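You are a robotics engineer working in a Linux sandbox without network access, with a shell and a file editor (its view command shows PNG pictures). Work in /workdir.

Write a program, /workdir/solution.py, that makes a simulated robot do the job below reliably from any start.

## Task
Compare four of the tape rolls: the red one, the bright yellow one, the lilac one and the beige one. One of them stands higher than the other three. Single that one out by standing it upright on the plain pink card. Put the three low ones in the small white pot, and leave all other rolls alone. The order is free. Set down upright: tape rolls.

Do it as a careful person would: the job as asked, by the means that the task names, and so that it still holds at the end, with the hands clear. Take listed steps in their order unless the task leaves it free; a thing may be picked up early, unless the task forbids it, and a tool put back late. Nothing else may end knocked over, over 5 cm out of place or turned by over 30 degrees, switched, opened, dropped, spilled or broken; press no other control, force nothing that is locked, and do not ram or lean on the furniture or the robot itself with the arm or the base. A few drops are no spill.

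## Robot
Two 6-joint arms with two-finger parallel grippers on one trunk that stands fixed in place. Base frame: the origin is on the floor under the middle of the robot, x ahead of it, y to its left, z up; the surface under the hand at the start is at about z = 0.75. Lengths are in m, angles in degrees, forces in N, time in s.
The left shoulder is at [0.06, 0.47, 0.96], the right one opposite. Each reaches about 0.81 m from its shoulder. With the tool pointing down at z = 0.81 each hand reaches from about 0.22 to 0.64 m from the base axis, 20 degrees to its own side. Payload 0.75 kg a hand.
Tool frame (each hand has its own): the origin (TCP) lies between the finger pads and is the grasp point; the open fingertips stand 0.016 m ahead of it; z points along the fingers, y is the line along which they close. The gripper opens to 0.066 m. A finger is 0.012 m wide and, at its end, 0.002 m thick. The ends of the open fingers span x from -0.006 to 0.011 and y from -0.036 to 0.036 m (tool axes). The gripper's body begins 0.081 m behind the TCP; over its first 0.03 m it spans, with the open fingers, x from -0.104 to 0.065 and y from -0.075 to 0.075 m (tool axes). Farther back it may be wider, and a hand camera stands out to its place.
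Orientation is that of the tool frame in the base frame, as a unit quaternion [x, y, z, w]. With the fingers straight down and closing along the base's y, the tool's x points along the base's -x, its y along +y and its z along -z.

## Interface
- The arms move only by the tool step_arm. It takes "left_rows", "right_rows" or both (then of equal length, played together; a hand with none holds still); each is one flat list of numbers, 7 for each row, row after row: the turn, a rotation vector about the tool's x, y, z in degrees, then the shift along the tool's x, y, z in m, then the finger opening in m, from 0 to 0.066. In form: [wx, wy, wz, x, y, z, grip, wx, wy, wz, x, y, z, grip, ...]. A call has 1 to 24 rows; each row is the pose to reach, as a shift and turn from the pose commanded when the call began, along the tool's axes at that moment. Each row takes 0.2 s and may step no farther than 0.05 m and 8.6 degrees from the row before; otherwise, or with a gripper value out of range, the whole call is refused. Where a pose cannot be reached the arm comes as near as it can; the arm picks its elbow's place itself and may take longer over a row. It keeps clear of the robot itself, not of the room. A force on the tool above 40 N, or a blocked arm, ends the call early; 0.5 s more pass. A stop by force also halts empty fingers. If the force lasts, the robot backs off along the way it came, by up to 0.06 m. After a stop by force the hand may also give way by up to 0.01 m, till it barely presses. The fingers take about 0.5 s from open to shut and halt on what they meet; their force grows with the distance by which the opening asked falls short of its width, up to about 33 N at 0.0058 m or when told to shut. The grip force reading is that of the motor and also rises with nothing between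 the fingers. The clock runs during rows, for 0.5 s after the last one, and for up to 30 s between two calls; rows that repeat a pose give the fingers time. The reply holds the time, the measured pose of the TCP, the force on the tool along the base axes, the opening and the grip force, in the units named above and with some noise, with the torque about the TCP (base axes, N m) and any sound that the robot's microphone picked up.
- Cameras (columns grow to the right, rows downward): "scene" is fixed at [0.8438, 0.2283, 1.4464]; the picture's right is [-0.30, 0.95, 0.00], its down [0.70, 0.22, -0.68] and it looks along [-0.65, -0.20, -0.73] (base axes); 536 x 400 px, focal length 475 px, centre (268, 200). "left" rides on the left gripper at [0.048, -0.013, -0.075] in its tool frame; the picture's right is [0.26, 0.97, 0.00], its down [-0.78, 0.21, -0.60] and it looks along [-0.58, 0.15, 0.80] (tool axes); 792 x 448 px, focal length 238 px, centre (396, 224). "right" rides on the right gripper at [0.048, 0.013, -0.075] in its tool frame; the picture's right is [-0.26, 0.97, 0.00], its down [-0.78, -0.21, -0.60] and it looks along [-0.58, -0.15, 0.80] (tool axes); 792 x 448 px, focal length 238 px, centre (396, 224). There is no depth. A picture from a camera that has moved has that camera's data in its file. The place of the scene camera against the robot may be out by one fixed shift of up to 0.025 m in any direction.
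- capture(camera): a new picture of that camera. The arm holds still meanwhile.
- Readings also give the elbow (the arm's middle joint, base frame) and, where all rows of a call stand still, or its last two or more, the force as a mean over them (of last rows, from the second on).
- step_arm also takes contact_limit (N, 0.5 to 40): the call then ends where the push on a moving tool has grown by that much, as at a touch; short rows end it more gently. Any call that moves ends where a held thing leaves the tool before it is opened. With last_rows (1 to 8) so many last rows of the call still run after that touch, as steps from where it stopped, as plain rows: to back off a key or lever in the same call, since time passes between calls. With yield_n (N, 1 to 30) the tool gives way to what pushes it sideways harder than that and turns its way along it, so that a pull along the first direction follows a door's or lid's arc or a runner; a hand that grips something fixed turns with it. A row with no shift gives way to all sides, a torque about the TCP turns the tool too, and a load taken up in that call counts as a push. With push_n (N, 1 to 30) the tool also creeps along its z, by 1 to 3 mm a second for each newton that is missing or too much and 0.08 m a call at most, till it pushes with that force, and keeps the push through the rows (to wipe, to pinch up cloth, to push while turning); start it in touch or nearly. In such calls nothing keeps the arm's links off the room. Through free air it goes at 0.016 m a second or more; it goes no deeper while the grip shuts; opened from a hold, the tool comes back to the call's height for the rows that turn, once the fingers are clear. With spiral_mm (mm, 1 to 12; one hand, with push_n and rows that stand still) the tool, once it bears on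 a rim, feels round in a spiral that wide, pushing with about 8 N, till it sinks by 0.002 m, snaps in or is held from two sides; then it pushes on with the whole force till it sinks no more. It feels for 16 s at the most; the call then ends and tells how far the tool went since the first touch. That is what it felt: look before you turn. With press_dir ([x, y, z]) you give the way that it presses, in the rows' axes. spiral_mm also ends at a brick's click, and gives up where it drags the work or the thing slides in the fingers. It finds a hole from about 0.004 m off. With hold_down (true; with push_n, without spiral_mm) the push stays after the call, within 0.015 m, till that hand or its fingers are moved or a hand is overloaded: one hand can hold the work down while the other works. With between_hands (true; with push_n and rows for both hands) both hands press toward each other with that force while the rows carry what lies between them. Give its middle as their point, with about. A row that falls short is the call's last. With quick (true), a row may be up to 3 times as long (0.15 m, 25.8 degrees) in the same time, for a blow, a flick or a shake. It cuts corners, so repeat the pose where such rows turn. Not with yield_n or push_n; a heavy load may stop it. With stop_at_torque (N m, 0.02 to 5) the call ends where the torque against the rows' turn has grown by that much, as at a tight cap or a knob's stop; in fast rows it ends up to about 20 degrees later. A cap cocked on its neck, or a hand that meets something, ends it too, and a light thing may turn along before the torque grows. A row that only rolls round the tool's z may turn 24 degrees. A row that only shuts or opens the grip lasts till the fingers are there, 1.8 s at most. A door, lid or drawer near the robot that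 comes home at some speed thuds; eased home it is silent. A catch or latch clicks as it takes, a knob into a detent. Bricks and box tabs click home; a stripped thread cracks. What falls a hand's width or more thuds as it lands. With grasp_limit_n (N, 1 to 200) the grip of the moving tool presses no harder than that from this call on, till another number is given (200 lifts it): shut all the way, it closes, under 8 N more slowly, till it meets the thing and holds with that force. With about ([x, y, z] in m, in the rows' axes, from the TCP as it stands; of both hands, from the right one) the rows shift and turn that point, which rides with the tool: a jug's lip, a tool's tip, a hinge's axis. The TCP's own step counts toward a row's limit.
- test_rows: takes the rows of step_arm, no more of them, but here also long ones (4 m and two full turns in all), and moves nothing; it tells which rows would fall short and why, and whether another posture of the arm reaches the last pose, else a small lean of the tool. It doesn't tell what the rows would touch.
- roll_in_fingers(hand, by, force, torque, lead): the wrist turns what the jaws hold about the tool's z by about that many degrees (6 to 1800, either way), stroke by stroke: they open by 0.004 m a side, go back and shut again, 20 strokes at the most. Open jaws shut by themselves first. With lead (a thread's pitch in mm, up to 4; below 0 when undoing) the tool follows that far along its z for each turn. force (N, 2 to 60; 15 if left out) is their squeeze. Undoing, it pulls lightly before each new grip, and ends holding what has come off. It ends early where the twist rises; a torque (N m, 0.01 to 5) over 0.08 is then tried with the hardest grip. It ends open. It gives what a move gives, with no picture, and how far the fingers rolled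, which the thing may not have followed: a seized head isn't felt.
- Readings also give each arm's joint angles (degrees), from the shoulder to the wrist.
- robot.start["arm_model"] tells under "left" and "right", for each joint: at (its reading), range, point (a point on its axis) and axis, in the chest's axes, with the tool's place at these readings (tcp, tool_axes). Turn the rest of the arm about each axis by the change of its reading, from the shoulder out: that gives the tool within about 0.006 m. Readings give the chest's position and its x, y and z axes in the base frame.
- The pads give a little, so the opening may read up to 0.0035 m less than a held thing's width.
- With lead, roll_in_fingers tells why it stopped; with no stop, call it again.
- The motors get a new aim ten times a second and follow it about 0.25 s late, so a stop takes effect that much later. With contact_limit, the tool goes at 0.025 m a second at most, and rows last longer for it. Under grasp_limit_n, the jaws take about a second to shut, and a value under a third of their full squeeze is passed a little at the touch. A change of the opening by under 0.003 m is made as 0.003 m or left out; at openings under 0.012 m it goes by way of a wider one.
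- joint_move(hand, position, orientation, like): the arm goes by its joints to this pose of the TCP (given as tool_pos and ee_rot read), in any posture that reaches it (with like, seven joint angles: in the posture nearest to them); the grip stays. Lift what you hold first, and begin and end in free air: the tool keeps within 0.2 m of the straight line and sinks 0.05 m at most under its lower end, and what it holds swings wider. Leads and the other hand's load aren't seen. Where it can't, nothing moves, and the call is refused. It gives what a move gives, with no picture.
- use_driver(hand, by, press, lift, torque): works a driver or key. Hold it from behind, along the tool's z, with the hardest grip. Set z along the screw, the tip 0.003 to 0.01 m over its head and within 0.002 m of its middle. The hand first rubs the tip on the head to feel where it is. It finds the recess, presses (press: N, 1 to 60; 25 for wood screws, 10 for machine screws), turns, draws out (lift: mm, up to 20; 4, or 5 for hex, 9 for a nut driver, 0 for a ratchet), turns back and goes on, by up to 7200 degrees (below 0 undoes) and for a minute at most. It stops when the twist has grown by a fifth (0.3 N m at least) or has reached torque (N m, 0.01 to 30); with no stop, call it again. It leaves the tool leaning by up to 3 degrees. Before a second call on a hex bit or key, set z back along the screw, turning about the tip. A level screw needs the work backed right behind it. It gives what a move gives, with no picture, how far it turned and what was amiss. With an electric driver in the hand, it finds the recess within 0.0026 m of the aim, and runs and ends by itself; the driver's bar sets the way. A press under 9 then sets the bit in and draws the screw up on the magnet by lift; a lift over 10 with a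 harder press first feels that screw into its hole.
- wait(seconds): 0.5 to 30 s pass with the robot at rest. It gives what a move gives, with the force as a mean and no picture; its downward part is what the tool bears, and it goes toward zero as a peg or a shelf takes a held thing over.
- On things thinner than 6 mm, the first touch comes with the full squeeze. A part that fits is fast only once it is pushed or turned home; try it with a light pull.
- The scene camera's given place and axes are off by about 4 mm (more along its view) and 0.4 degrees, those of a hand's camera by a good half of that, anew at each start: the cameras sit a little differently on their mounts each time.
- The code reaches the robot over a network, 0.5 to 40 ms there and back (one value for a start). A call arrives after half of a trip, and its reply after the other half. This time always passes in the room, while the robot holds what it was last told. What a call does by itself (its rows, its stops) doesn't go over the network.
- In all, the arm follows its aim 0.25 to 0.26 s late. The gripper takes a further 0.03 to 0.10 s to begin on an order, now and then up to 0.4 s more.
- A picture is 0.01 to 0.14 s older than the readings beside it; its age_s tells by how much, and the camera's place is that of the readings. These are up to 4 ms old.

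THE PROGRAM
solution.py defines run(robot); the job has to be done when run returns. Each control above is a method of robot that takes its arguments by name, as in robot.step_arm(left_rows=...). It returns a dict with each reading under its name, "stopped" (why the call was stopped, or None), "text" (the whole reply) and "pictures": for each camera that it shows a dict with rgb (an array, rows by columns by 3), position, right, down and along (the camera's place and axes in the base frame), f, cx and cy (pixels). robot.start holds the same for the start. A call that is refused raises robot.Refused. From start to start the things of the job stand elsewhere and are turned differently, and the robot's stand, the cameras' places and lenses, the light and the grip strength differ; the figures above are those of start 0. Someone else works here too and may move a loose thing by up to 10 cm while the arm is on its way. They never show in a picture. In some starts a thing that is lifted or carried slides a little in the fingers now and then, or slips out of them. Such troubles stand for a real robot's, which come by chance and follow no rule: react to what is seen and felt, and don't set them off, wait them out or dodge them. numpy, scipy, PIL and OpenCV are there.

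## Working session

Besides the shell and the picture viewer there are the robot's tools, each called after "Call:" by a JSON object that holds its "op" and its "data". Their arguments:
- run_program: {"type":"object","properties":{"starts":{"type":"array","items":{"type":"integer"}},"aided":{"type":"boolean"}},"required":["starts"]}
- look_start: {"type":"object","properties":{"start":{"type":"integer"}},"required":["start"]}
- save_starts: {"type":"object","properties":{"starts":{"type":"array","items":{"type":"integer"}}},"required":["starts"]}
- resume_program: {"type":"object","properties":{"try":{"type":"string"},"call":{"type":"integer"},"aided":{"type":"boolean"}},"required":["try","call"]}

Start 0 reads:
t: 0.0
left_tool_pos: [0.263, 0.1239, 1.0707]
left_ee_rot: [0.0, 1.0, 0.004, -0.003]
left_contact_force: [-0.5, -0.7, -0.7]
left_ft_torque: [-0.04, 0.0, 0.04]
left_width: 0.0659
left_grip_force: 0.0
left_joint angles: [59.6, 8.6, 0.0, 77.1, 0.1, 94.8, 59.5]
left_elbow: [0.1133, 0.381, 1.248]
right_tool_pos: [0.34, -0.0967, 1.0298]
right_ee_rot: [-0.001, 1.0, -0.003, -0.003]
right_contact_force: [-0.5, -0.7, 0.6]
right_ft_torque: [0.03, -0.09, 0.02]
right_width: 0.0659
right_grip_force: 0.1
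right_joint angles: [53.1, 22.3, 0.0, 64.9, 0.1, 93.3, 52.9]
right_elbow: [0.1609, -0.3351, 1.2152]
chest position: [0.0001, 0.0, 0.96]
chest axes: [[1.0, 0.0, 0.0], [0.0, 1.0, 0.0], [0.0, 0.0, 1.0]]
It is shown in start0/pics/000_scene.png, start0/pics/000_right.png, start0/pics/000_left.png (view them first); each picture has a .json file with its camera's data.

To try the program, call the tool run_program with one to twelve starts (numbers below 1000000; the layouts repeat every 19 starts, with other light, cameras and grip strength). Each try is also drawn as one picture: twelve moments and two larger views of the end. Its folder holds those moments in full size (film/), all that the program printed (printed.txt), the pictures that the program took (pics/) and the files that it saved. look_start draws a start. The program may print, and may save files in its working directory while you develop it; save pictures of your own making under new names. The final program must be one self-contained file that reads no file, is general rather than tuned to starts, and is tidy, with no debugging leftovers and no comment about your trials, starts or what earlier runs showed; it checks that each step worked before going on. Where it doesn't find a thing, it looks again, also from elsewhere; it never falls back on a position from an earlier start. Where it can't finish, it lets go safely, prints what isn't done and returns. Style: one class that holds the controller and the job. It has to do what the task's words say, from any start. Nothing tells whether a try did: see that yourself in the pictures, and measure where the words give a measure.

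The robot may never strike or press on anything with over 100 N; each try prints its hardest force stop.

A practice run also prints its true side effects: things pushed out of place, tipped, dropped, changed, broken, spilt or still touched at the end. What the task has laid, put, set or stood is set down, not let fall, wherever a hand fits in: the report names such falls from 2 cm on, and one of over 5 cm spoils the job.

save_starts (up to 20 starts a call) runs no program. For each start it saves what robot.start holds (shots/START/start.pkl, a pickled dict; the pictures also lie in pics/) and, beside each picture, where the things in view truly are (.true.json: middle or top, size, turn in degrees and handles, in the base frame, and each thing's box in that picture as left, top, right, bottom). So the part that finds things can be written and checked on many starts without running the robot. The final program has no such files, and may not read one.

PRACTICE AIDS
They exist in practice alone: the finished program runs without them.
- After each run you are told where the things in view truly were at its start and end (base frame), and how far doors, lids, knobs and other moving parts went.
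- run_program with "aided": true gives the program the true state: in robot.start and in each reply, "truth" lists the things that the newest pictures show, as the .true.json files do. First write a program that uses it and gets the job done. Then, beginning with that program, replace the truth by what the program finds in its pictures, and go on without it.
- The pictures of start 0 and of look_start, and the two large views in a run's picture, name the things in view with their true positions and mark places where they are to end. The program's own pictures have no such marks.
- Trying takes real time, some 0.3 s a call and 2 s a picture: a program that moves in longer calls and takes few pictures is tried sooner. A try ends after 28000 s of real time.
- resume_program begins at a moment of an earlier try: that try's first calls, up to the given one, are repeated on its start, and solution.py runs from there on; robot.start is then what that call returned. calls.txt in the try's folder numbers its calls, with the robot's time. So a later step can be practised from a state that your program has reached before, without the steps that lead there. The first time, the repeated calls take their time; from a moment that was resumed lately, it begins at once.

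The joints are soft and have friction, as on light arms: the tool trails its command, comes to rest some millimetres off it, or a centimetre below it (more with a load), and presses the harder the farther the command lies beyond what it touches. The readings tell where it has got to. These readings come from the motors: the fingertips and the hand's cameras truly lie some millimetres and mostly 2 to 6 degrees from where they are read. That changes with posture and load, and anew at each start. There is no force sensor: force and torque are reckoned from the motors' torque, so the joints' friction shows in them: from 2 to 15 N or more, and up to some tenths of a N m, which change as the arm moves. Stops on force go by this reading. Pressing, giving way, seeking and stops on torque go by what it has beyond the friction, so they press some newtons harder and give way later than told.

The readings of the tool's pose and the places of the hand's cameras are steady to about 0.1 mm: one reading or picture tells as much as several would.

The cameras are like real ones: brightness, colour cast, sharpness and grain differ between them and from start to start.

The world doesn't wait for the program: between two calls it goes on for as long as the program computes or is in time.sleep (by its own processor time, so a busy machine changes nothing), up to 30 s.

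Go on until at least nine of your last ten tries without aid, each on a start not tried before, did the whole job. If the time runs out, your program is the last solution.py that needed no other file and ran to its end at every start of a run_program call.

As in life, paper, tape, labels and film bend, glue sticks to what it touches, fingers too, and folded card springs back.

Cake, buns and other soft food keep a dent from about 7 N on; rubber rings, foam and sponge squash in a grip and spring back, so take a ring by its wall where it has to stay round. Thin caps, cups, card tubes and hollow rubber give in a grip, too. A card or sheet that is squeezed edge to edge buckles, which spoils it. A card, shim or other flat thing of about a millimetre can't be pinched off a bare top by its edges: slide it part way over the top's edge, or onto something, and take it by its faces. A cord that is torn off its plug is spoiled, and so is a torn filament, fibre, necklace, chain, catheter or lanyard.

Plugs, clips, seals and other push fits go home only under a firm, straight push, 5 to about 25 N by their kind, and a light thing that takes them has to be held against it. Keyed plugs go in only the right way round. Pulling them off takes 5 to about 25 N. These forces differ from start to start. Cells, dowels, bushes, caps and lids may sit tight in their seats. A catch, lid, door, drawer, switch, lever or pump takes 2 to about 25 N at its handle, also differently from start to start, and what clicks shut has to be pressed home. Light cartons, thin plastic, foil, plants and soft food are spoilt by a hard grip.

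```bash
cd /workdir; ls -laR . | head -50; for f in start0/pics/*.json; do echo $f; cat $f; echo; done; nproc; python3 -V; pip list 2>/dev/null | head -50
```

```text
.:
total 16
drwxr-xr-x  4 agent agent 4096 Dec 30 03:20 .
drwxr-xr-x 22 root  root  4096 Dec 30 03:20 ..
drwxr-xr-x  2 agent agent 4096 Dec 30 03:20 pics
drwxr-xr-x  3 agent agent 4096 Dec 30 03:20 start0

./pics:
total 8
drwxr-xr-x 2 agent agent 4096 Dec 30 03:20 .
drwxr-xr-x 4 agent agent 4096 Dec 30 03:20 ..

./start0:
total 12
drwxr-xr-x 3 agent agent 4096 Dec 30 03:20 .
drwxr-xr-x 4 agent agent 4096 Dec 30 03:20 ..
drwxr-xr-x 2 agent agent 4096 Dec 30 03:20 pics

./start0/pics:
total 1280
drwxr-xr-x 2 agent agent   4096 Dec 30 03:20 .
drwxr-xr-x 3 agent agent   4096 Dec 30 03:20 ..
-rw-r--r-- 1 agent agent    196 Jan  1  1970 000_left.json
-rw-r--r-- 1 agent agent 465306 Jan  1  1970 000_left.png
-rw-r--r-- 1 agent agent    199 Jan  1  1970 000_right.json
-rw-r--r-- 1 agent agent 555811 Jan  1  1970 000_right.png
-rw-r--r-- 1 agent agent    196 Jan  1  1970 000_scene.json
-rw-r--r-- 1 agent agent 262727 Jan  1  1970 000_scene.png
start0/pics/000_left.json
{"position": [0.2163, 0.1109, 1.1459], "right": [-0.255, 0.9669, 0.0089], "down": [0.7782, 0.1998, 0.5954], "along": [0.574, 0.1587, -0.8033], "f": 238.3, "cx": 396.0, "cy": 224.0, "age_s": 0.109}
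start0/pics/000_right.json
{"position": [0.2935, -0.0838, 1.1052], "right": [0.2547, 0.967, -0.0063], "down": [0.7789, -0.2013, 0.594], "along": [0.5732, -0.1562, -0.8044], "f": 238.3, "cx": 396.0, "cy": 224.0, "age_s": 0.107}
start0/pics/000_scene.json
{"position": [0.8438, 0.2283, 1.4464], "right": [-0.2994, 0.9541, 0.0], "down": [0.698, 0.219, -0.6818], "along": [-0.6505, -0.2042, -0.7315], "f": 474.6, "cx": 268.0, "cy": 200.0, "age_s": 0.124}
2
Python 3.13.15
```

View /workdir/start0/pics/000_scene.png

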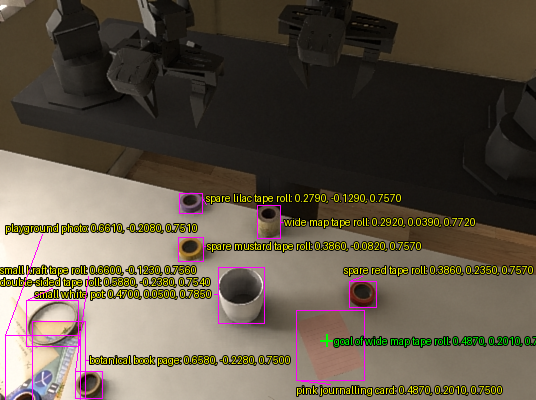

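View /workdir/start0/pics/000_right.png

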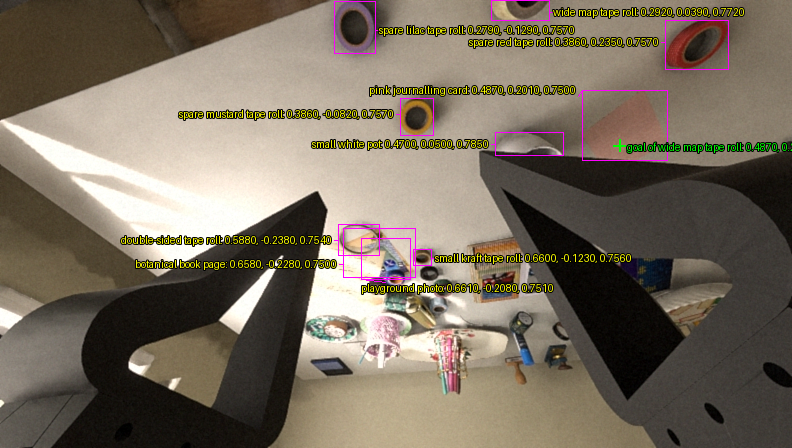

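View /workdir/start0/pics/000_left.png

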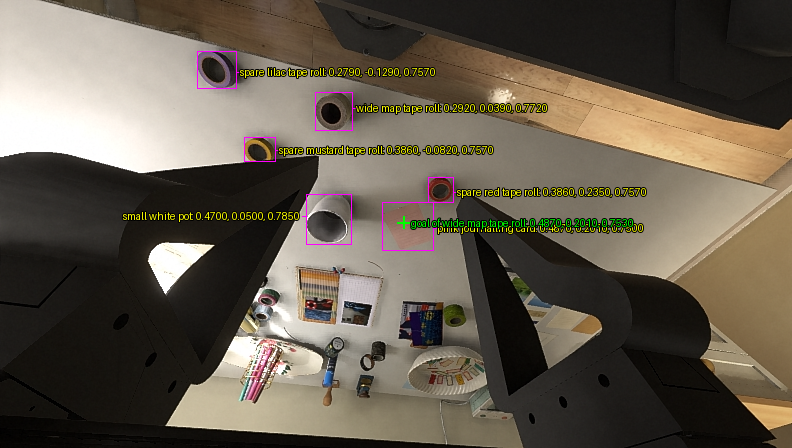

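Call:
{"op": "save_starts", "data": {"starts": [0,1,2,3,4,5,6,7,8,9,10,11,12,13,14,15,16,17,18]}}

```text
shots/0: start.pkl, pics/000_scene.true.json, pics/000_right.true.json, pics/000_left.true.json
shots/1: start.pkl, pics/000_scene.true.json, pics/000_right.true.json, pics/000_left.true.json
shots/2: start.pkl, pics/000_scene.true.json, pics/000_right.true.json, pics/000_left.true.json
shots/3: start.pkl, pics/000_scene.true.json, pics/000_right.true.json, pics/000_left.true.json
shots/4: start.pkl, pics/000_scene.true.json, pics/000_right.true.json, pics/000_left.true.json
shots/5: start.pkl, pics/000_scene.true.json, pics/000_right.true.json, pics/000_left.true.json
shots/6: start.pkl, pics/000_scene.true.json, pics/000_right.true.json, pics/000_left.true.json
shots/7: start.pkl, pics/000_scene.true.json, pics/000_right.true.json, pics/000_left.true.json
shots/8: start.pkl, pics/000_scene.true.json, pics/000_right.true.json, pics/000_left.true.json
shots/9: start.pkl, pics/000_scene.true.json, pics/000_right.true.json, pics/000_left.true.json
shots/10: start.pkl, pics/000_scene.true.json, pics/000_right.true.json, pics/000_left.true.json
shots/11: start.pkl, pics/000_scene.true.json, pics/000_right.true.json, pics/000_left.true.json
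shots/12: start.pkl, pics/000_scene.true.json, pics/000_right.true.json, pics/000_left.true.json
shots/13: start.pkl, pics/000_scene.true.json, pics/000_right.true.json, pics/000_left.true.json
shots/14: start.pkl, pics/000_scene.true.json, pics/000_right.true.json, pics/000_left.true.json
shots/15: start.pkl, pics/000_scene.true.json, pics/000_right.true.json, pics/000_left.true.json
shots/16: start.pkl, pics/000_scene.true.json, pics/000_right.true.json, pics/000_left.true.json
shots/17: start.pkl, pics/000_scene.true.json, pics/000_right.true.json, pics/000_left.true.json
shots/18: start.pkl, pics/000_scene.true.json, pics/000_right.true.json, pics/000_left.true.json
```

```bash
cd /workdir; ls -la shots/0 shots/0/pics; cat shots/0/pics/000_scene.true.json; echo; cat shots/0/pics/000_left.true.json; python3 -c "
import pickle
s=pickle.load(open('shots/0/start.pkl','rb'))
for k,v in s.items():
    if k=='pictures':
        for c,p in v.items(): print(c,{a:(b.shape if a=='rgb' else b) for a,b in p.items()})
    else: print(k,':',v)
"; python3 -c "import numpy,scipy,cv2,PIL;print(numpy.__version__,scipy.__version__,cv2.__version__,PIL.__version__)"; python3 -c "import matplotlib" ; python3 -c "import torch"; python3 -c "import sklearn"; free -g
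```

```text
shots/0:
total 2724
drwxr-xr-x  3 agent agent    4096 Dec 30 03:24 .
drwxr-xr-x 21 agent agent    4096 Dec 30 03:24 ..
drwxr-xr-x  2 agent agent    4096 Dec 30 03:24 pics
-rw-r--r--  1 agent agent 2776746 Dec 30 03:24 start.pkl

shots/0/pics:
total 1292
drwxr-xr-x 2 agent agent   4096 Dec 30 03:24 .
drwxr-xr-x 3 agent agent   4096 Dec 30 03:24 ..
-rw-r--r-- 1 agent agent    196 Jan  1  1970 000_left.json
-rw-r--r-- 1 agent agent 468221 Jan  1  1970 000_left.png
-rw-r--r-- 1 agent agent   2029 Jan  1  1970 000_left.true.json
-rw-r--r-- 1 agent agent    199 Jan  1  1970 000_right.json
-rw-r--r-- 1 agent agent 566600 Jan  1  1970 000_right.png
-rw-r--r-- 1 agent agent   2138 Jan  1  1970 000_right.true.json
-rw-r--r-- 1 agent agent    196 Jan  1  1970 000_scene.json
-rw-r--r-- 1 agent agent 247678 Jan  1  1970 000_scene.png
-rw-r--r-- 1 agent agent   2140 Jan  1  1970 000_scene.true.json
{"time_s": 0.0, "things": [{"name": "wide map tape roll", "centre": [0.292, 0.039, 0.772], "size": [0.043, 0.043, 0.045], "yaw": 49.0, "tilt": 0, "foot_top_z": [0.75, 0.795], "box": [257, 205, 280, 238]}, {"name": "pink journalling card", "centre": [0.487, 0.201, 0.75], "size": [0.076, 0.102, 0.0], "yaw": 125.0, "tilt": 0, "foot_top_z": [0.75, 0.75], "box": [296, 310, 364, 380]}, {"name": "spare red tape roll", "centre": [0.386, 0.235, 0.757], "size": [0.043, 0.043, 0.015], "yaw": 92.0, "tilt": 0, "foot_top_z": [0.75, 0.765], "box": [349, 281, 376, 307]}, {"name": "spare lilac tape roll", "centre": [0.279, -0.129, 0.757], "size": [0.043, 0.043, 0.015], "yaw": -81.0, "tilt": 0, "foot_top_z": [0.75, 0.765], "box": [179, 193, 202, 213]}, {"name": "spare mustard tape roll", "centre": [0.386, -0.082, 0.757], "size": [0.043, 0.043, 0.015], "yaw": -62.0, "tilt": 0, "foot_top_z": [0.75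, 0.765], "box": [178, 237, 203, 261]}, {"name": "small white pot", "centre": [0.47, 0.05, 0.785], "size": [0.072, 0.07, 0.07], "yaw": 77.0, "tilt": 0, "foot_top_z": [0.75, 0.82], "box": [218, 267, 264, 323]}, {"name": "double-sided tape roll", "centre": [0.588, -0.238, 0.754], "size": [0.08, 0.08, 0.006], "yaw": 177.0, "tilt": 1, "foot_top_z": [0.75, 0.757], "box": [26, 300, 78, 346]}, {"name": "small kraft tape roll", "centre": [0.66, -0.123, 0.756], "size": [0.035, 0.035, 0.013], "yaw": -168.0, "tilt": 0, "foot_top_z": [0.75, 0.763], "box": [75, 371, 102, 398]}, {"name": "playground photo", "centre": [0.661, -0.208, 0.751], "corners": [[0.723, -0.235, 0.751], [0.709, -0.16, 0.751], [0.599, -0.18, 0.751], [0.613, -0.256, 0.751]], "top_z": 0.751, "own_corners": [[0.599, -0.18, 0.751], [0.613, -0.256, 0.751], [0.723, -0.235, 0.751], [0.709, -0.16, 0.751]], "lies_open": 1.0, "box": [5, 335, 80, 400]}, {"name": "botanical book page", "centre": [0.658, -0.228, 0.75], "corners": [[0.747, -0.266, 0.75], [0.712, -0.148, 0.75], [0.57, -0.19, 0.75], [0.605, -0.308, 0.75]], "top_z": 0.75, "own_corners": [[0.57, -0.19, 0.75], [0.605, -0.308, 0.75], [0.747, -0.266, 0.75], [0.712, -0.148, 0.75]], "lies_open": 1.0, "box": [32, 321, 85, 400]}]}
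{"time_s": 0.0, "things": [{"name": "wide map tape roll", "centre": [0.292, 0.039, 0.772], "size": [0.043, 0.043, 0.045], "yaw": 49.0, "tilt": 0, "foot_top_z": [0.75, 0.795], "box": [315, 92, 352, 130]}, {"name": "pink journalling card", "centre": [0.487, 0.201, 0.75], "size": [0.076, 0.102, 0.0], "yaw": 125.0, "tilt": 0, "foot_top_z": [0.75, 0.75], "box": [382, 202, 433, 250]}, {"name": "spare red tape roll", "centre": [0.386, 0.235, 0.757], "size": [0.043, 0.043, 0.015], "yaw": 92.0, "tilt": 0, "foot_top_z": [0.75, 0.765], "box": [428, 177, 453, 202]}, {"name": "spare lilac tape roll", "centre": [0.279, -0.129, 0.757], "size": [0.043, 0.043, 0.015], "yaw": -81.0, "tilt": 0, "foot_top_z": [0.75, 0.765], "box": [197, 51, 236, 88]}, {"name": "spare mustard tape roll", "centre": [0.386, -0.082, 0.757], "size": [0.043, 0.043, 0.015], "yaw": -62.0, "tilt": 0, "foot_top_z": [0.75, 0.765], "box": [244, 137, 275, 161]}, {"name": "small white pot", "centre": [0.47, 0.05, 0.785], "size": [0.072, 0.07, 0.07], "yaw": 77.0, "tilt": 0, "foot_top_z": [0.75, 0.82], "box": [306, 194, 351, 244]}, {"name": "double-sided tape roll", "centre": [0.588, -0.238, 0.754], "size": [0.08, 0.08, 0.006], "yaw": 177.0, "tilt": 1, "foot_top_z": [0.75, 0.757]}, {"name": "small kraft tape roll", "centre": [0.66, -0.123, 0.756], "size": [0.035, 0.035, 0.013], "yaw": -168.0, "tilt": 0, "foot_top_z": [0.75, 0.763]}, {"name": "playground photo", "centre": [0.661, -0.208, 0.751], "corners": [[0.723, -0.235, 0.751], [0.709, -0.16, 0.751], [0.599, -0.18, 0.751], [0.613, -0.256, 0.751]], "top_z": 0.751, "own_corners": [[0.599, -0.18, 0.751], [0.613, -0.256, 0.751], [0.723, -0.235, 0.751], [0.709, -0.16, 0.751]], "lies_open": 1.0}, {"name": "botanical book page", "centre": [0.658, -0.228, 0.75], "corners": [[0.747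, -0.266, 0.75], [0.712, -0.148, 0.75], [0.57, -0.19, 0.75], [0.605, -0.308, 0.75]], "top_z": 0.75, "own_corners": [[0.57, -0.19, 0.75], [0.605, -0.308, 0.75], [0.747, -0.266, 0.75], [0.712, -0.148, 0.75]], "lies_open": 1.0}]}stopped : None
text : t: 0.0
left_tool_pos: [0.263, 0.1239, 1.0707]
left_ee_rot: [0.0, 1.0, 0.004, -0.003]
left_contact_force: [-0.5, -0.7, -0.7]
left_ft_torque: [-0.04, 0.0, 0.04]
left_width: 0.0659
left_grip_force: 0.0
left_joint angles: [59.6, 8.6, 0.0, 77.1, 0.1, 94.8, 59.5]
left_elbow: [0.1133, 0.381, 1.248]
right_tool_pos: [0.34, -0.0967, 1.0298]
right_ee_rot: [-0.001, 1.0, -0.003, -0.003]
right_contact_force: [-0.5, -0.7, 0.6]
right_ft_torque: [0.03, -0.09, 0.02]
right_width: 0.0659
right_grip_force: 0.1
right_joint angles: [53.1, 22.3, 0.0, 64.9, 0.1, 93.3, 52.9]
right_elbow: [0.1609, -0.3351, 1.2152]
chest position: [0.0001, 0.0, 0.96]
chest axes: [[1.0, 0.0, 0.0], [0.0, 1.0, 0.0], [0.0, 0.0, 1.0]]
t : 0.0
left_tool_pos : [0.263, 0.1239, 1.0707]
left_ee_rot : [0.0, 1.0, 0.004, -0.003]
left_contact_force : [-0.5, -0.7, -0.7]
left_ft_torque : [-0.04, 0.0, 0.04]
left_width : 0.0659
left_grip_force : 0.0
left_joint angles : [59.6, 8.6, 0.0, 77.1, 0.1, 94.8, 59.5]
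left_elbow : [0.1133, 0.381, 1.248]
right_tool_pos : [0.34, -0.0967, 1.0298]
right_ee_rot : [-0.001, 1.0, -0.003, -0.003]
right_contact_force : [-0.5, -0.7, 0.6]
right_ft_torque : [0.03, -0.09, 0.02]
right_width : 0.0659
right_grip_force : 0.1
right_joint angles : [53.1, 22.3, 0.0, 64.9, 0.1, 93.3, 52.9]
right_elbow : [0.1609, -0.3351, 1.2152]
chest position : [0.0001, 0.0, 0.96]
chest axes : [[1.0, 0.0, 0.0], [0.0, 1.0, 0.0], [0.0, 0.0, 1.0]]
scene {'position': array([0.8438, 0.2283, 1.4464]), 'right': array([-0.2994,  0.9541,  0.    ]), 'down': array([ 0.698 ,  0.219 , -0.6818]), 'along': array([-0.6505, -0.2042, -0.7315]), 'f': 474.6, 'cx': 268.0, 'cy': 200.0, 'age_s': 0.124, 'rgb': (400, 536, 3)}
right {'position': array([ 0.2935, -0.0838,  1.1052]), 'right': array([ 0.2547,  0.967 , -0.0063]), 'down': array([ 0.7789, -0.2013,  0.594 ]), 'along': array([ 0.5732, -0.1562, -0.8044]), 'f': 238.3, 'cx': 396.0, 'cy': 224.0, 'age_s': 0.107, 'rgb': (448, 792, 3)}
left {'position': array([0.2163, 0.1109, 1.1459]), 'right': array([-0.255 ,  0.9669,  0.0089]), 'down': array([0.7782, 0.1998, 0.5954]), 'along': array([ 0.574 ,  0.1587, -0.8033]), 'f': 238.3, 'cx': 396.0, 'cy': 224.0, 'age_s': 0.109, 'rgb': (448, 792, 3)}
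arm_model : {'left': {'at': [59.57, 8.59, 0.0, 77.09, 0.1, 94.82, 59.49], 'range': [[-175.0, 175.0], [-104.0, 70.0], [0.0, 0.0], [2.0, 178.0], [-175.0, 175.0], [-105.0, 126.0], [-175.0, 175.0]], 'point': [[0.06, 0.47, -0.048], [0.06, 0.47, 0.0], [0.06, 0.47, 0.0], [0.1125, 0.3806, 0.2877], [0.2135, 0.2086, 0.3028], [0.264, 0.1226, 0.3103], [0.2634, 0.1233, 0.2056]], 'axis': [[0.0, 0.0, -1.0], [0.8622, 0.5065, 0.0], [0.0, 0.0, 0.0], [0.8622, 0.5065, 0.0], [-0.5051, 0.8598, -0.0753], [0.8623, 0.5064, -0.0017], [0.0059, -0.0067, 1.0]], 'slides': [False, False, False, False, False, False, False], 'tcp': [0.263, 0.124, 0.1106], 'tool_axes': [[-1.0, 0.0007, 0.0051], [0.0007, 1.0, 0.0067], [-0.0051, 0.0067, -1.0]]}, 'right': {'at': [53.07, 22.3, 0.0, 64.95, 0.08, 93.32, 52.95], 'range': [[-175.0, 175.0], [-104.0, 70.0], [0.0, 0.0], [2.0, 178.0], [-175.0, 175.0], [-105.0, 126.0], [-175.0, 175.0]], 'point': [[0.06, -0.47, -0.0481], [0.06, -0.47, 0.0], [0.06, -0.47, 0.0], [0.1615, -0.335, 0.255], [0.2815, -0.1753, 0.2646], [0.3415, -0.0954, 0.2694], [0.3408, -0.0962, 0.1647]], 'axis': [[0.0, 0.0, 1.0], [-0.7994, 0.6008, 0.0], [0.0, 0.0, 0.0], [-0.7994, 0.6008, 0.0], [0.6001, 0.7985, 0.0481], [-0.7994, 0.6008, 0.0014], [-0.007, -0.007, -1.0]], 'slides': [False, False, False, False, False, False, False], 'tcp': [0.3402, -0.0968, 0.0697], 'tool_axes': [[-1.0, -0.0014, 0.0062], [-0.0015, 1.0, -0.007], [-0.0062, -0.007, -1.0]]}}
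2.3.5 1.16.1 4.12.0 12.3.0
               total        used        free      shared  buff/cache   available
Mem:               3           0           3           0           0           3
Swap:              0           0           0Traceback (most recent call last):
  File "<string>", line 1, in <module>
    import matplotlib
ModuleNotFoundError: No module named 'matplotlib'
Traceback (most recent call last):
  File "<string>", line 1, in <module>
    import torch
ModuleNotFoundError: No module named 'torch'
Traceback (most recent call last):
  File "<string>", line 1, in <module>
    import sklearn
ModuleNotFoundError: No module named 'sklearn'
```

```bash
cd /workdir; cat > dump.py <<'E'
import json,pickle,sys,numpy as np
for s in map(int,sys.argv[1:]):
    st=pickle.load(open(f'shots/{s}/start.pkl','rb'))
    print('== ',s,'L',st['left_tool_pos'],'R',st['right_tool_pos'],'cam',st['pictures']['scene']['position'],st['pictures']['scene']['f'],st['pictures']['left']['f'],st['pictures']['right']['f'])
    T=json.load(open(f'shots/{s}/pics/000_scene.true.json'))
    for t in T['things']:
        print('   ',t['name'],t['centre'],t.get('size'),t.get('foot_top_z'),t.get('box'))
E
python3 dump.py $(seq 0 18)
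python3 -c "
from PIL import Image
for k,r in enumerate([range(0,9),range(9,19)]):
    W=Image.new('RGB',(536*3,400*(3+k)))
    for i,s in enumerate(r):
        W.paste(Image.open(f'shots/{s}/pics/000_scene.png'),(536*(i%3),400*(i//3)))
    W.save(f'pics/m{k}.png')
"
```

```text
==  0 L [0.263, 0.1239, 1.0707] R [0.34, -0.0967, 1.0298] cam [0.8438 0.2283 1.4464] 474.6 238.3 238.3
    wide map tape roll [0.292, 0.039, 0.772] [0.043, 0.043, 0.045] [0.75, 0.795] [257, 205, 280, 238]
    pink journalling card [0.487, 0.201, 0.75] [0.076, 0.102, 0.0] [0.75, 0.75] [296, 310, 364, 380]
    spare red tape roll [0.386, 0.235, 0.757] [0.043, 0.043, 0.015] [0.75, 0.765] [349, 281, 376, 307]
    spare lilac tape roll [0.279, -0.129, 0.757] [0.043, 0.043, 0.015] [0.75, 0.765] [179, 193, 202, 213]
    spare mustard tape roll [0.386, -0.082, 0.757] [0.043, 0.043, 0.015] [0.75, 0.765] [178, 237, 203, 261]
    small white pot [0.47, 0.05, 0.785] [0.072, 0.07, 0.07] [0.75, 0.82] [218, 267, 264, 323]
    double-sided tape roll [0.588, -0.238, 0.754] [0.08, 0.08, 0.006] [0.75, 0.757] [26, 300, 78, 346]
    small kraft tape roll [0.66, -0.123, 0.756] [0.035, 0.035, 0.013] [0.75, 0.763] [75, 371, 102, 398]
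    playground photo [0.661, -0.208, 0.751] None None [5, 335, 80, 400]
    botanical book page [0.658, -0.228, 0.75] None None [32, 321, 85, 400]
==  1 L [0.3274, 0.1349, 1.0402] R [0.3219, -0.1467, 1.0431] cam [0.8542 0.1106 1.4645] 485.0 238.3 238.3
    wide map tape roll [0.247, -0.049, 0.772] [0.043, 0.043, 0.045] [0.75, 0.795] [239, 210, 262, 242]
    pink journalling card [0.439, 0.224, 0.75] [0.076, 0.102, 0.0] [0.75, 0.75] [355, 318, 421, 372]
    spare red tape roll [0.285, 0.181, 0.757] [0.043, 0.043, 0.015] [0.75, 0.765] [355, 252, 380, 275]
    spare lilac tape roll [0.288, -0.277, 0.757] [0.043, 0.043, 0.015] [0.75, 0.765] [123, 220, 146, 241]
    spare mustard tape roll [0.318, -0.063, 0.757] [0.043, 0.043, 0.015] [0.75, 0.765] [224, 247, 247, 269]
    small white pot [0.419, -0.004, 0.785] [0.072, 0.07, 0.07] [0.75, 0.82] [232, 269, 276, 324]
    curl of backing paper [0.566, 0.112, 0.753] None None None
    double-sided tape roll [0.538, -0.288, 0.754] [0.08, 0.08, 0.006] [0.75, 0.757] [44, 321, 95, 367]
    bead page marker [0.592, 0.029, 0.755] None None None
    small kraft tape roll [0.61, -0.173, 0.756] [0.035, 0.035, 0.013] [0.75, 0.763] [104, 385, 130, 400]
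    bead page marker [0.593, 0.013, 0.755] None None None
    pen cap [0.499, 0.39, 0.756] [0.011, 0.011, 0.039] [0.75, 0.761] [487, 391, 517, 400]
    playground photo [0.611, -0.258, 0.751] None None [55, 356, 100, 400]
    botanical book page [0.608, -0.278, 0.75] None None [49, 339, 102, 400]
    black tape roll [0.669, -0.167, 0.756] [0.041, 0.041, 0.012] [0.75, 0.762] None
==  2 L [0.3298, 0.1299, 1.0053] R [0.3343, -0.1138, 1.0053] cam [0.3888 0.6662 1.3573] 481.0 238.3 238.3
    wide map tape roll [0.285, 0.01, 0.772] [0.043, 0.043, 0.045] [0.75, 0.795] [223, 227, 247, 261]
    pink journalling card [0.401, 0.208, 0.75] [0.076, 0.102, 0.0] [0.75, 0.75] [142, 322, 226, 391]
    spare red tape roll [0.305, 0.115, 0.757] [0.043, 0.043, 0.015] [0.75, 0.765] [222, 281, 248, 306]Traceback (most recent call last):
  File "/workdir/dump.py", line 7, in <module>
    print('   ',t['name'],t['centre'],t.get('size'),t.get('foot_top_z'),t.get('box'))
                          ~^^^^^^^^^^
KeyError: 'centre'
```

View /workdir/pics/m0.png

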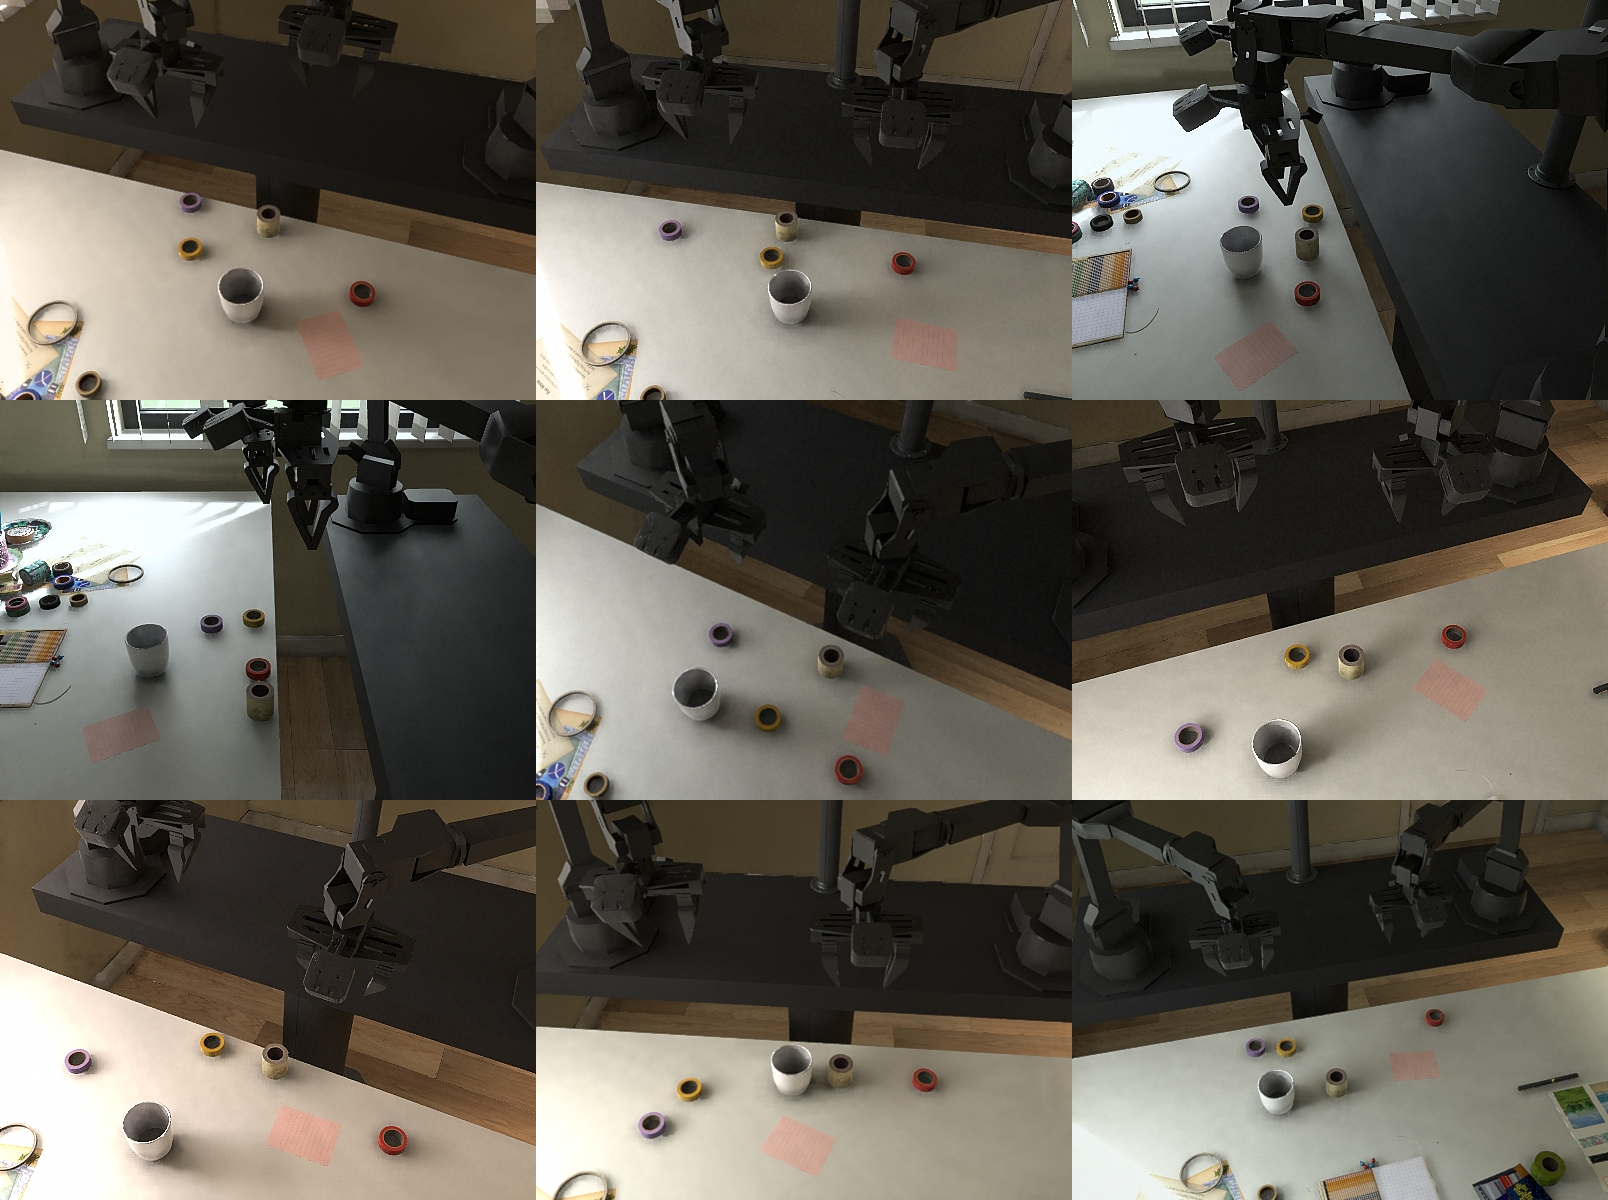

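View /workdir/pics/m1.png

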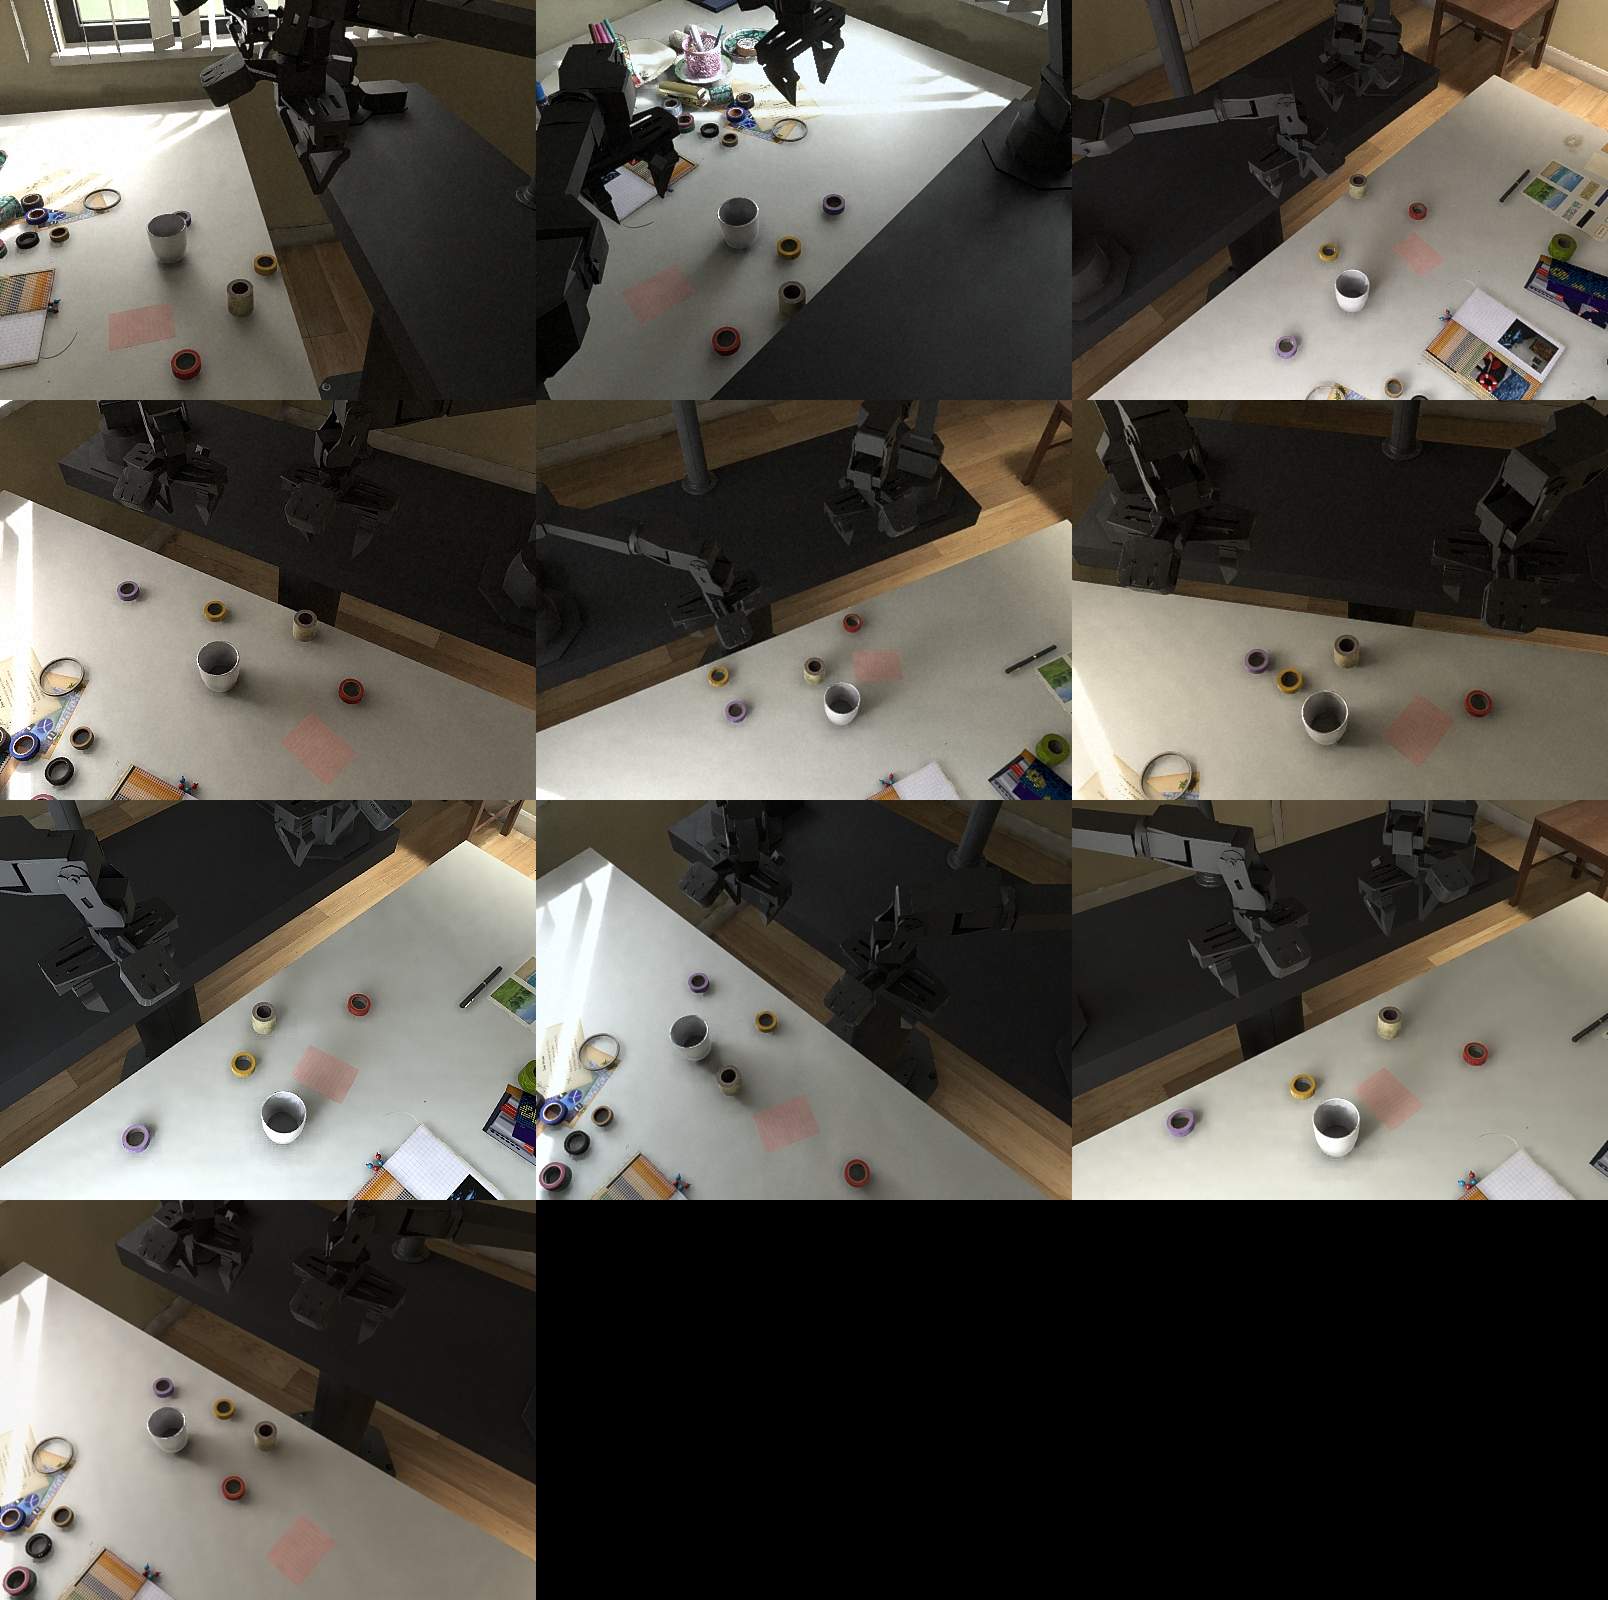

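```bash
cd /workdir; cat > dump.py <<'E'
import json,pickle,sys,numpy as np
K={'wide map tape roll':'tall','pink journalling card':'card','spare red tape roll':'red','spare lilac tape roll':'lilac','spare mustard tape roll':'yellow','small white pot':'pot'}
names={}
for s in map(int,sys.argv[1:]):
    st=pickle.load(open(f'shots/{s}/start.pkl','rb'))
    print('== ',s,'L',np.round(st['left_tool_pos'],2),'R',np.round(st['right_tool_pos'],2),'cam',st['pictures']['scene']['position'].round(2),st['pictures']['scene']['f'])
    A={}
    for c in ('scene','left','right'):
        for t in json.load(open(f'shots/{s}/pics/000_{c}.true.json'))['things']:
            A[t['name']]=t
            names.setdefault(t['name'],t)
    print('   ',' '.join(f"{v}:{A[k]['centre'][:2]}" for k,v in K.items() if k in A), A['small white pot']['foot_top_z'],A['small white pot']['size'],A['wide map tape roll']['size'], 'kraft',A.get('small kraft tape roll',{}).get('centre'))
for n,t in names.items(): print(n,t.get('size'),t.get('centre'))
E
python3 dump.py $(seq 0 18)
```

```text
==  0 L [0.26 0.12 1.07] R [ 0.34 -0.1   1.03] cam [0.84 0.23 1.45] 474.6
    tall:[0.292, 0.039] card:[0.487, 0.201] red:[0.386, 0.235] lilac:[0.279, -0.129] yellow:[0.386, -0.082] pot:[0.47, 0.05] [0.75, 0.82] [0.072, 0.07, 0.07] [0.043, 0.043, 0.045] kraft [0.66, -0.123, 0.756]
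==  1 L [0.33 0.13 1.04] R [ 0.32 -0.15  1.04] cam [0.85 0.11 1.46] 485.0
    tall:[0.247, -0.049] card:[0.439, 0.224] red:[0.285, 0.181] lilac:[0.288, -0.277] yellow:[0.318, -0.063] pot:[0.419, -0.004] [0.75, 0.82] [0.072, 0.07, 0.07] [0.043, 0.043, 0.045] kraft [0.61, -0.173, 0.756]
==  2 L [0.33 0.13 1.01] R [ 0.33 -0.11  1.01] cam [0.39 0.67 1.36] 481.0
    tall:[0.285, 0.01] card:[0.401, 0.208] red:[0.305, 0.115] lilac:[0.379, -0.156] yellow:[0.255, -0.094] pot:[0.401, 0.023] [0.75, 0.82] [0.072, 0.07, 0.07] [0.043, 0.043, 0.045] kraft [0.61, -0.173, 0.756]
==  3 L [0.27 0.11 1.08] R [ 0.33 -0.14  1.03] cam [0.32 0.66 1.34] 510.6
    tall:[0.329, 0.092] card:[0.54, 0.135] red:[0.333, -0.001] lilac:[0.425, -0.135] yellow:[0.343, -0.153] pot:[0.521, -0.014] [0.75, 0.82] [0.072, 0.07, 0.07] [0.043, 0.043, 0.045] kraft None
==  4 L [0.33 0.14 1.01] R [ 0.33 -0.12  1.01] cam [0.7  0.19 1.54] 500.6
    tall:[0.313, 0.059] card:[0.366, 0.165] red:[0.463, 0.162] lilac:[0.349, -0.145] yellow:[0.447, 0.009] pot:[0.475, -0.103] [0.75, 0.82] [0.072, 0.07, 0.07] [0.043, 0.043, 0.045] kraft [0.66, -0.173, 0.756]
==  5 L [0.33 0.12 1.05] R [ 0.31 -0.17  1.11] cam [ 0.83 -0.19  1.51] 510.2
    tall:[0.375, -0.003] card:[0.466, 0.144] red:[0.374, 0.195] lilac:[0.416, -0.288] yellow:[0.325, -0.086] pot:[0.495, -0.16] [0.75, 0.82] [0.072, 0.07, 0.07] [0.043, 0.043, 0.045] kraft None
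==  6 L [0.33 0.12 1.01] R [ 0.32 -0.16  1.1 ] cam [0.84 0.23 1.53] 549.5
    tall:[0.335, 0.028] card:[0.431, 0.12] red:[0.388, 0.251] lilac:[0.465, -0.289] yellow:[0.337, -0.093] pot:[0.543, -0.088] [0.75, 0.82] [0.072, 0.07, 0.07] [0.043, 0.043, 0.045] kraft None
==  7 L [0.35 0.08 1.01] R [ 0.35 -0.22  1.07] cam [0.91 0.01 1.47] 490.4
    tall:[0.335, 0.047] card:[0.475, -0.017] red:[0.332, 0.201] lilac:[0.462, -0.265] yellow:[0.386, -0.22] pot:[0.354, -0.039] [0.75, 0.82] [0.072, 0.07, 0.07] [0.043, 0.043, 0.045] kraft [0.66, -0.223, 0.756]
==  8 L [0.33 0.12 1.03] R [ 0.37 -0.2   1.05] cam [ 1.1  -0.17  1.71] 549.5
    tall:[0.461, -0.05] card:[0.439, 0.129] red:[0.324, 0.216] lilac:[0.318, -0.203] yellow:[0.334, -0.136] pot:[0.469, -0.174] [0.75, 0.82] [0.072, 0.07, 0.07] [0.043, 0.043, 0.045] kraft [0.66, -0.223, 0.756]
==  9 L [0.31 0.17 1.07] R [ 0.32 -0.15  1.08] cam [0.46 0.63 1.35] 480.3
    tall:[0.385, 0.079] card:[0.548, 0.086] red:[0.481, 0.18] lilac:[0.472, -0.175] yellow:[0.326, -0.007] pot:[0.496, -0.078] [0.75, 0.82] [0.072, 0.07, 0.07] [0.043, 0.043, 0.045] kraft None
==  10 L [0.37 0.19 1.01] R [ 0.34 -0.11  1.05] cam [-0.11  0.41  1.51] 546.1
    tall:[0.226, 0.055] card:[0.415, 0.179] red:[0.26, 0.17] lilac:[0.317, -0.167] yellow:[0.31, -0.031] pot:[0.397, 0.004] [0.75, 0.82] [0.072, 0.07, 0.07] [0.043, 0.043, 0.045] kraft [0.61, -0.173, 0.756]
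==  11 L [0.27 0.11 1.08] R [ 0.34 -0.11  1.05] cam [ 0.87 -0.54  1.78] 549.5
    tall:[0.271, 0.151] card:[0.498, 0.108] red:[0.422, 0.202] lilac:[0.45, -0.259] yellow:[0.35, -0.034] pot:[0.471, -0.088] [0.75, 0.82] [0.072, 0.07, 0.07] [0.043, 0.043, 0.045] kraft [0.66, -0.173, 0.756]
==  12 L [0.32 0.15 1.04] R [ 0.34 -0.09  1.01] cam [0.8  0.28 1.5 ] 478.3
    tall:[0.291, 0.105] card:[0.488, 0.225] red:[0.371, 0.234] lilac:[0.373, -0.257] yellow:[0.333, -0.071] pot:[0.455, 0.017] [0.75, 0.82] [0.072, 0.07, 0.07] [0.043, 0.043, 0.045] kraft [0.66, -0.123, 0.756]
==  13 L [0.31 0.17 1.09] R [ 0.33 -0.12  1.01] cam [ 0.87 -0.22  1.82] 549.5
    tall:[0.378, 0.043] card:[0.413, 0.179] red:[0.297, 0.179] lilac:[0.385, -0.141] yellow:[0.294, -0.145] pot:[0.477, 0.055] [0.75, 0.82] [0.072, 0.07, 0.07] [0.043, 0.043, 0.045] kraft [0.66, -0.123, 0.756]
==  14 L [0.33 0.13 1.04] R [ 0.36 -0.22  1.06] cam [0.69 0.02 1.53] 494.0
    tall:[0.284, -0.045] card:[0.395, 0.093] red:[0.338, 0.187] lilac:[0.321, -0.2] yellow:[0.349, -0.134] pot:[0.419, -0.057] [0.75, 0.82] [0.072, 0.07, 0.07] [0.043, 0.043, 0.045] kraft [0.61, -0.173, 0.756]
==  15 L [0.31 0.17 1.1 ] R [ 0.32 -0.16  1.06] cam [ 0.69 -0.27  1.55] 492.4
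    tall:[0.326, 0.057] card:[0.475, 0.072] red:[0.417, 0.222] lilac:[0.357, -0.247] yellow:[0.369, -0.029] pot:[0.499, -0.052] [0.75, 0.82] [0.072, 0.07, 0.07] [0.043, 0.043, 0.045] kraft None
==  16 L [0.33 0.13 1.01] R [ 0.32 -0.15  1.01] cam [0.67 0.29 1.58] 472.0
    tall:[0.513, -0.043] card:[0.498, 0.083] red:[0.483, 0.233] lilac:[0.401, -0.259] yellow:[0.374, -0.086] pot:[0.505, -0.151] [0.75, 0.82] [0.072, 0.07, 0.07] [0.043, 0.043, 0.045] kraft None
==  17 L [0.33 0.12 1.01] R [ 0.33 -0.14  1.01] cam [ 0.81 -0.31  1.49] 511.6
    tall:[0.337, 0.102] card:[0.455, 0.01] red:[0.473, 0.195] lilac:[0.311, -0.303] yellow:[0.361, -0.102] pot:[0.475, -0.107] [0.75, 0.82] [0.072, 0.07, 0.07] [0.043, 0.043, 0.045] kraft [0.66, -0.173, 0.756]
==  18 L [0.28 0.06 1.05] R [ 0.32 -0.16  1.05] cam [0.72 0.24 1.55] 458.2
    tall:[0.376, -0.014] card:[0.514, 0.156] red:[0.493, -0.005] lilac:[0.397, -0.265] yellow:[0.366, -0.126] pot:[0.479, -0.167] [0.75, 0.82] [0.072, 0.07, 0.07] [0.043, 0.043, 0.045] kraft None
wide map tape roll [0.043, 0.043, 0.045] [0.292, 0.039, 0.772]
pink journalling card [0.076, 0.102, 0.0] [0.487, 0.201, 0.75]
spare red tape roll [0.043, 0.043, 0.015] [0.386, 0.235, 0.757]
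spare lilac tape roll [0.043, 0.043, 0.015] [0.279, -0.129, 0.757]
spare mustard tape roll [0.043, 0.043, 0.015] [0.386, -0.082, 0.757]
small white pot [0.072, 0.07, 0.07] [0.47, 0.05, 0.785]
double-sided tape roll [0.08, 0.08, 0.006] [0.588, -0.238, 0.754]
small kraft tape roll [0.035, 0.035, 0.013] [0.66, -0.123, 0.756]
playground photo None [0.661, -0.208, 0.751]
botanical book page None [0.658, -0.228, 0.75]
curl of backing paper None [0.566, 0.112, 0.753]
bead page marker None [0.592, 0.029, 0.755]
pen cap [0.011, 0.011, 0.039] [0.499, 0.39, 0.756]
black tape roll [0.041, 0.041, 0.012] [0.669, -0.167, 0.756]
white cup [0.04, 0.04] None
navy tape roll [0.043, 0.043, 0.013] [0.665, -0.244, 0.757]
black journal pen [0.01, 0.01, 0.132] [0.497, 0.444, 0.755]
wide lime tape roll [0.055, 0.055, 0.032] [0.681, 0.341, 0.766]
meadow sticker photo [0.07, 0.09, 0.0] [0.566, 0.473, 0.751]
squared page None [0.705, 0.079, 0.754]
```

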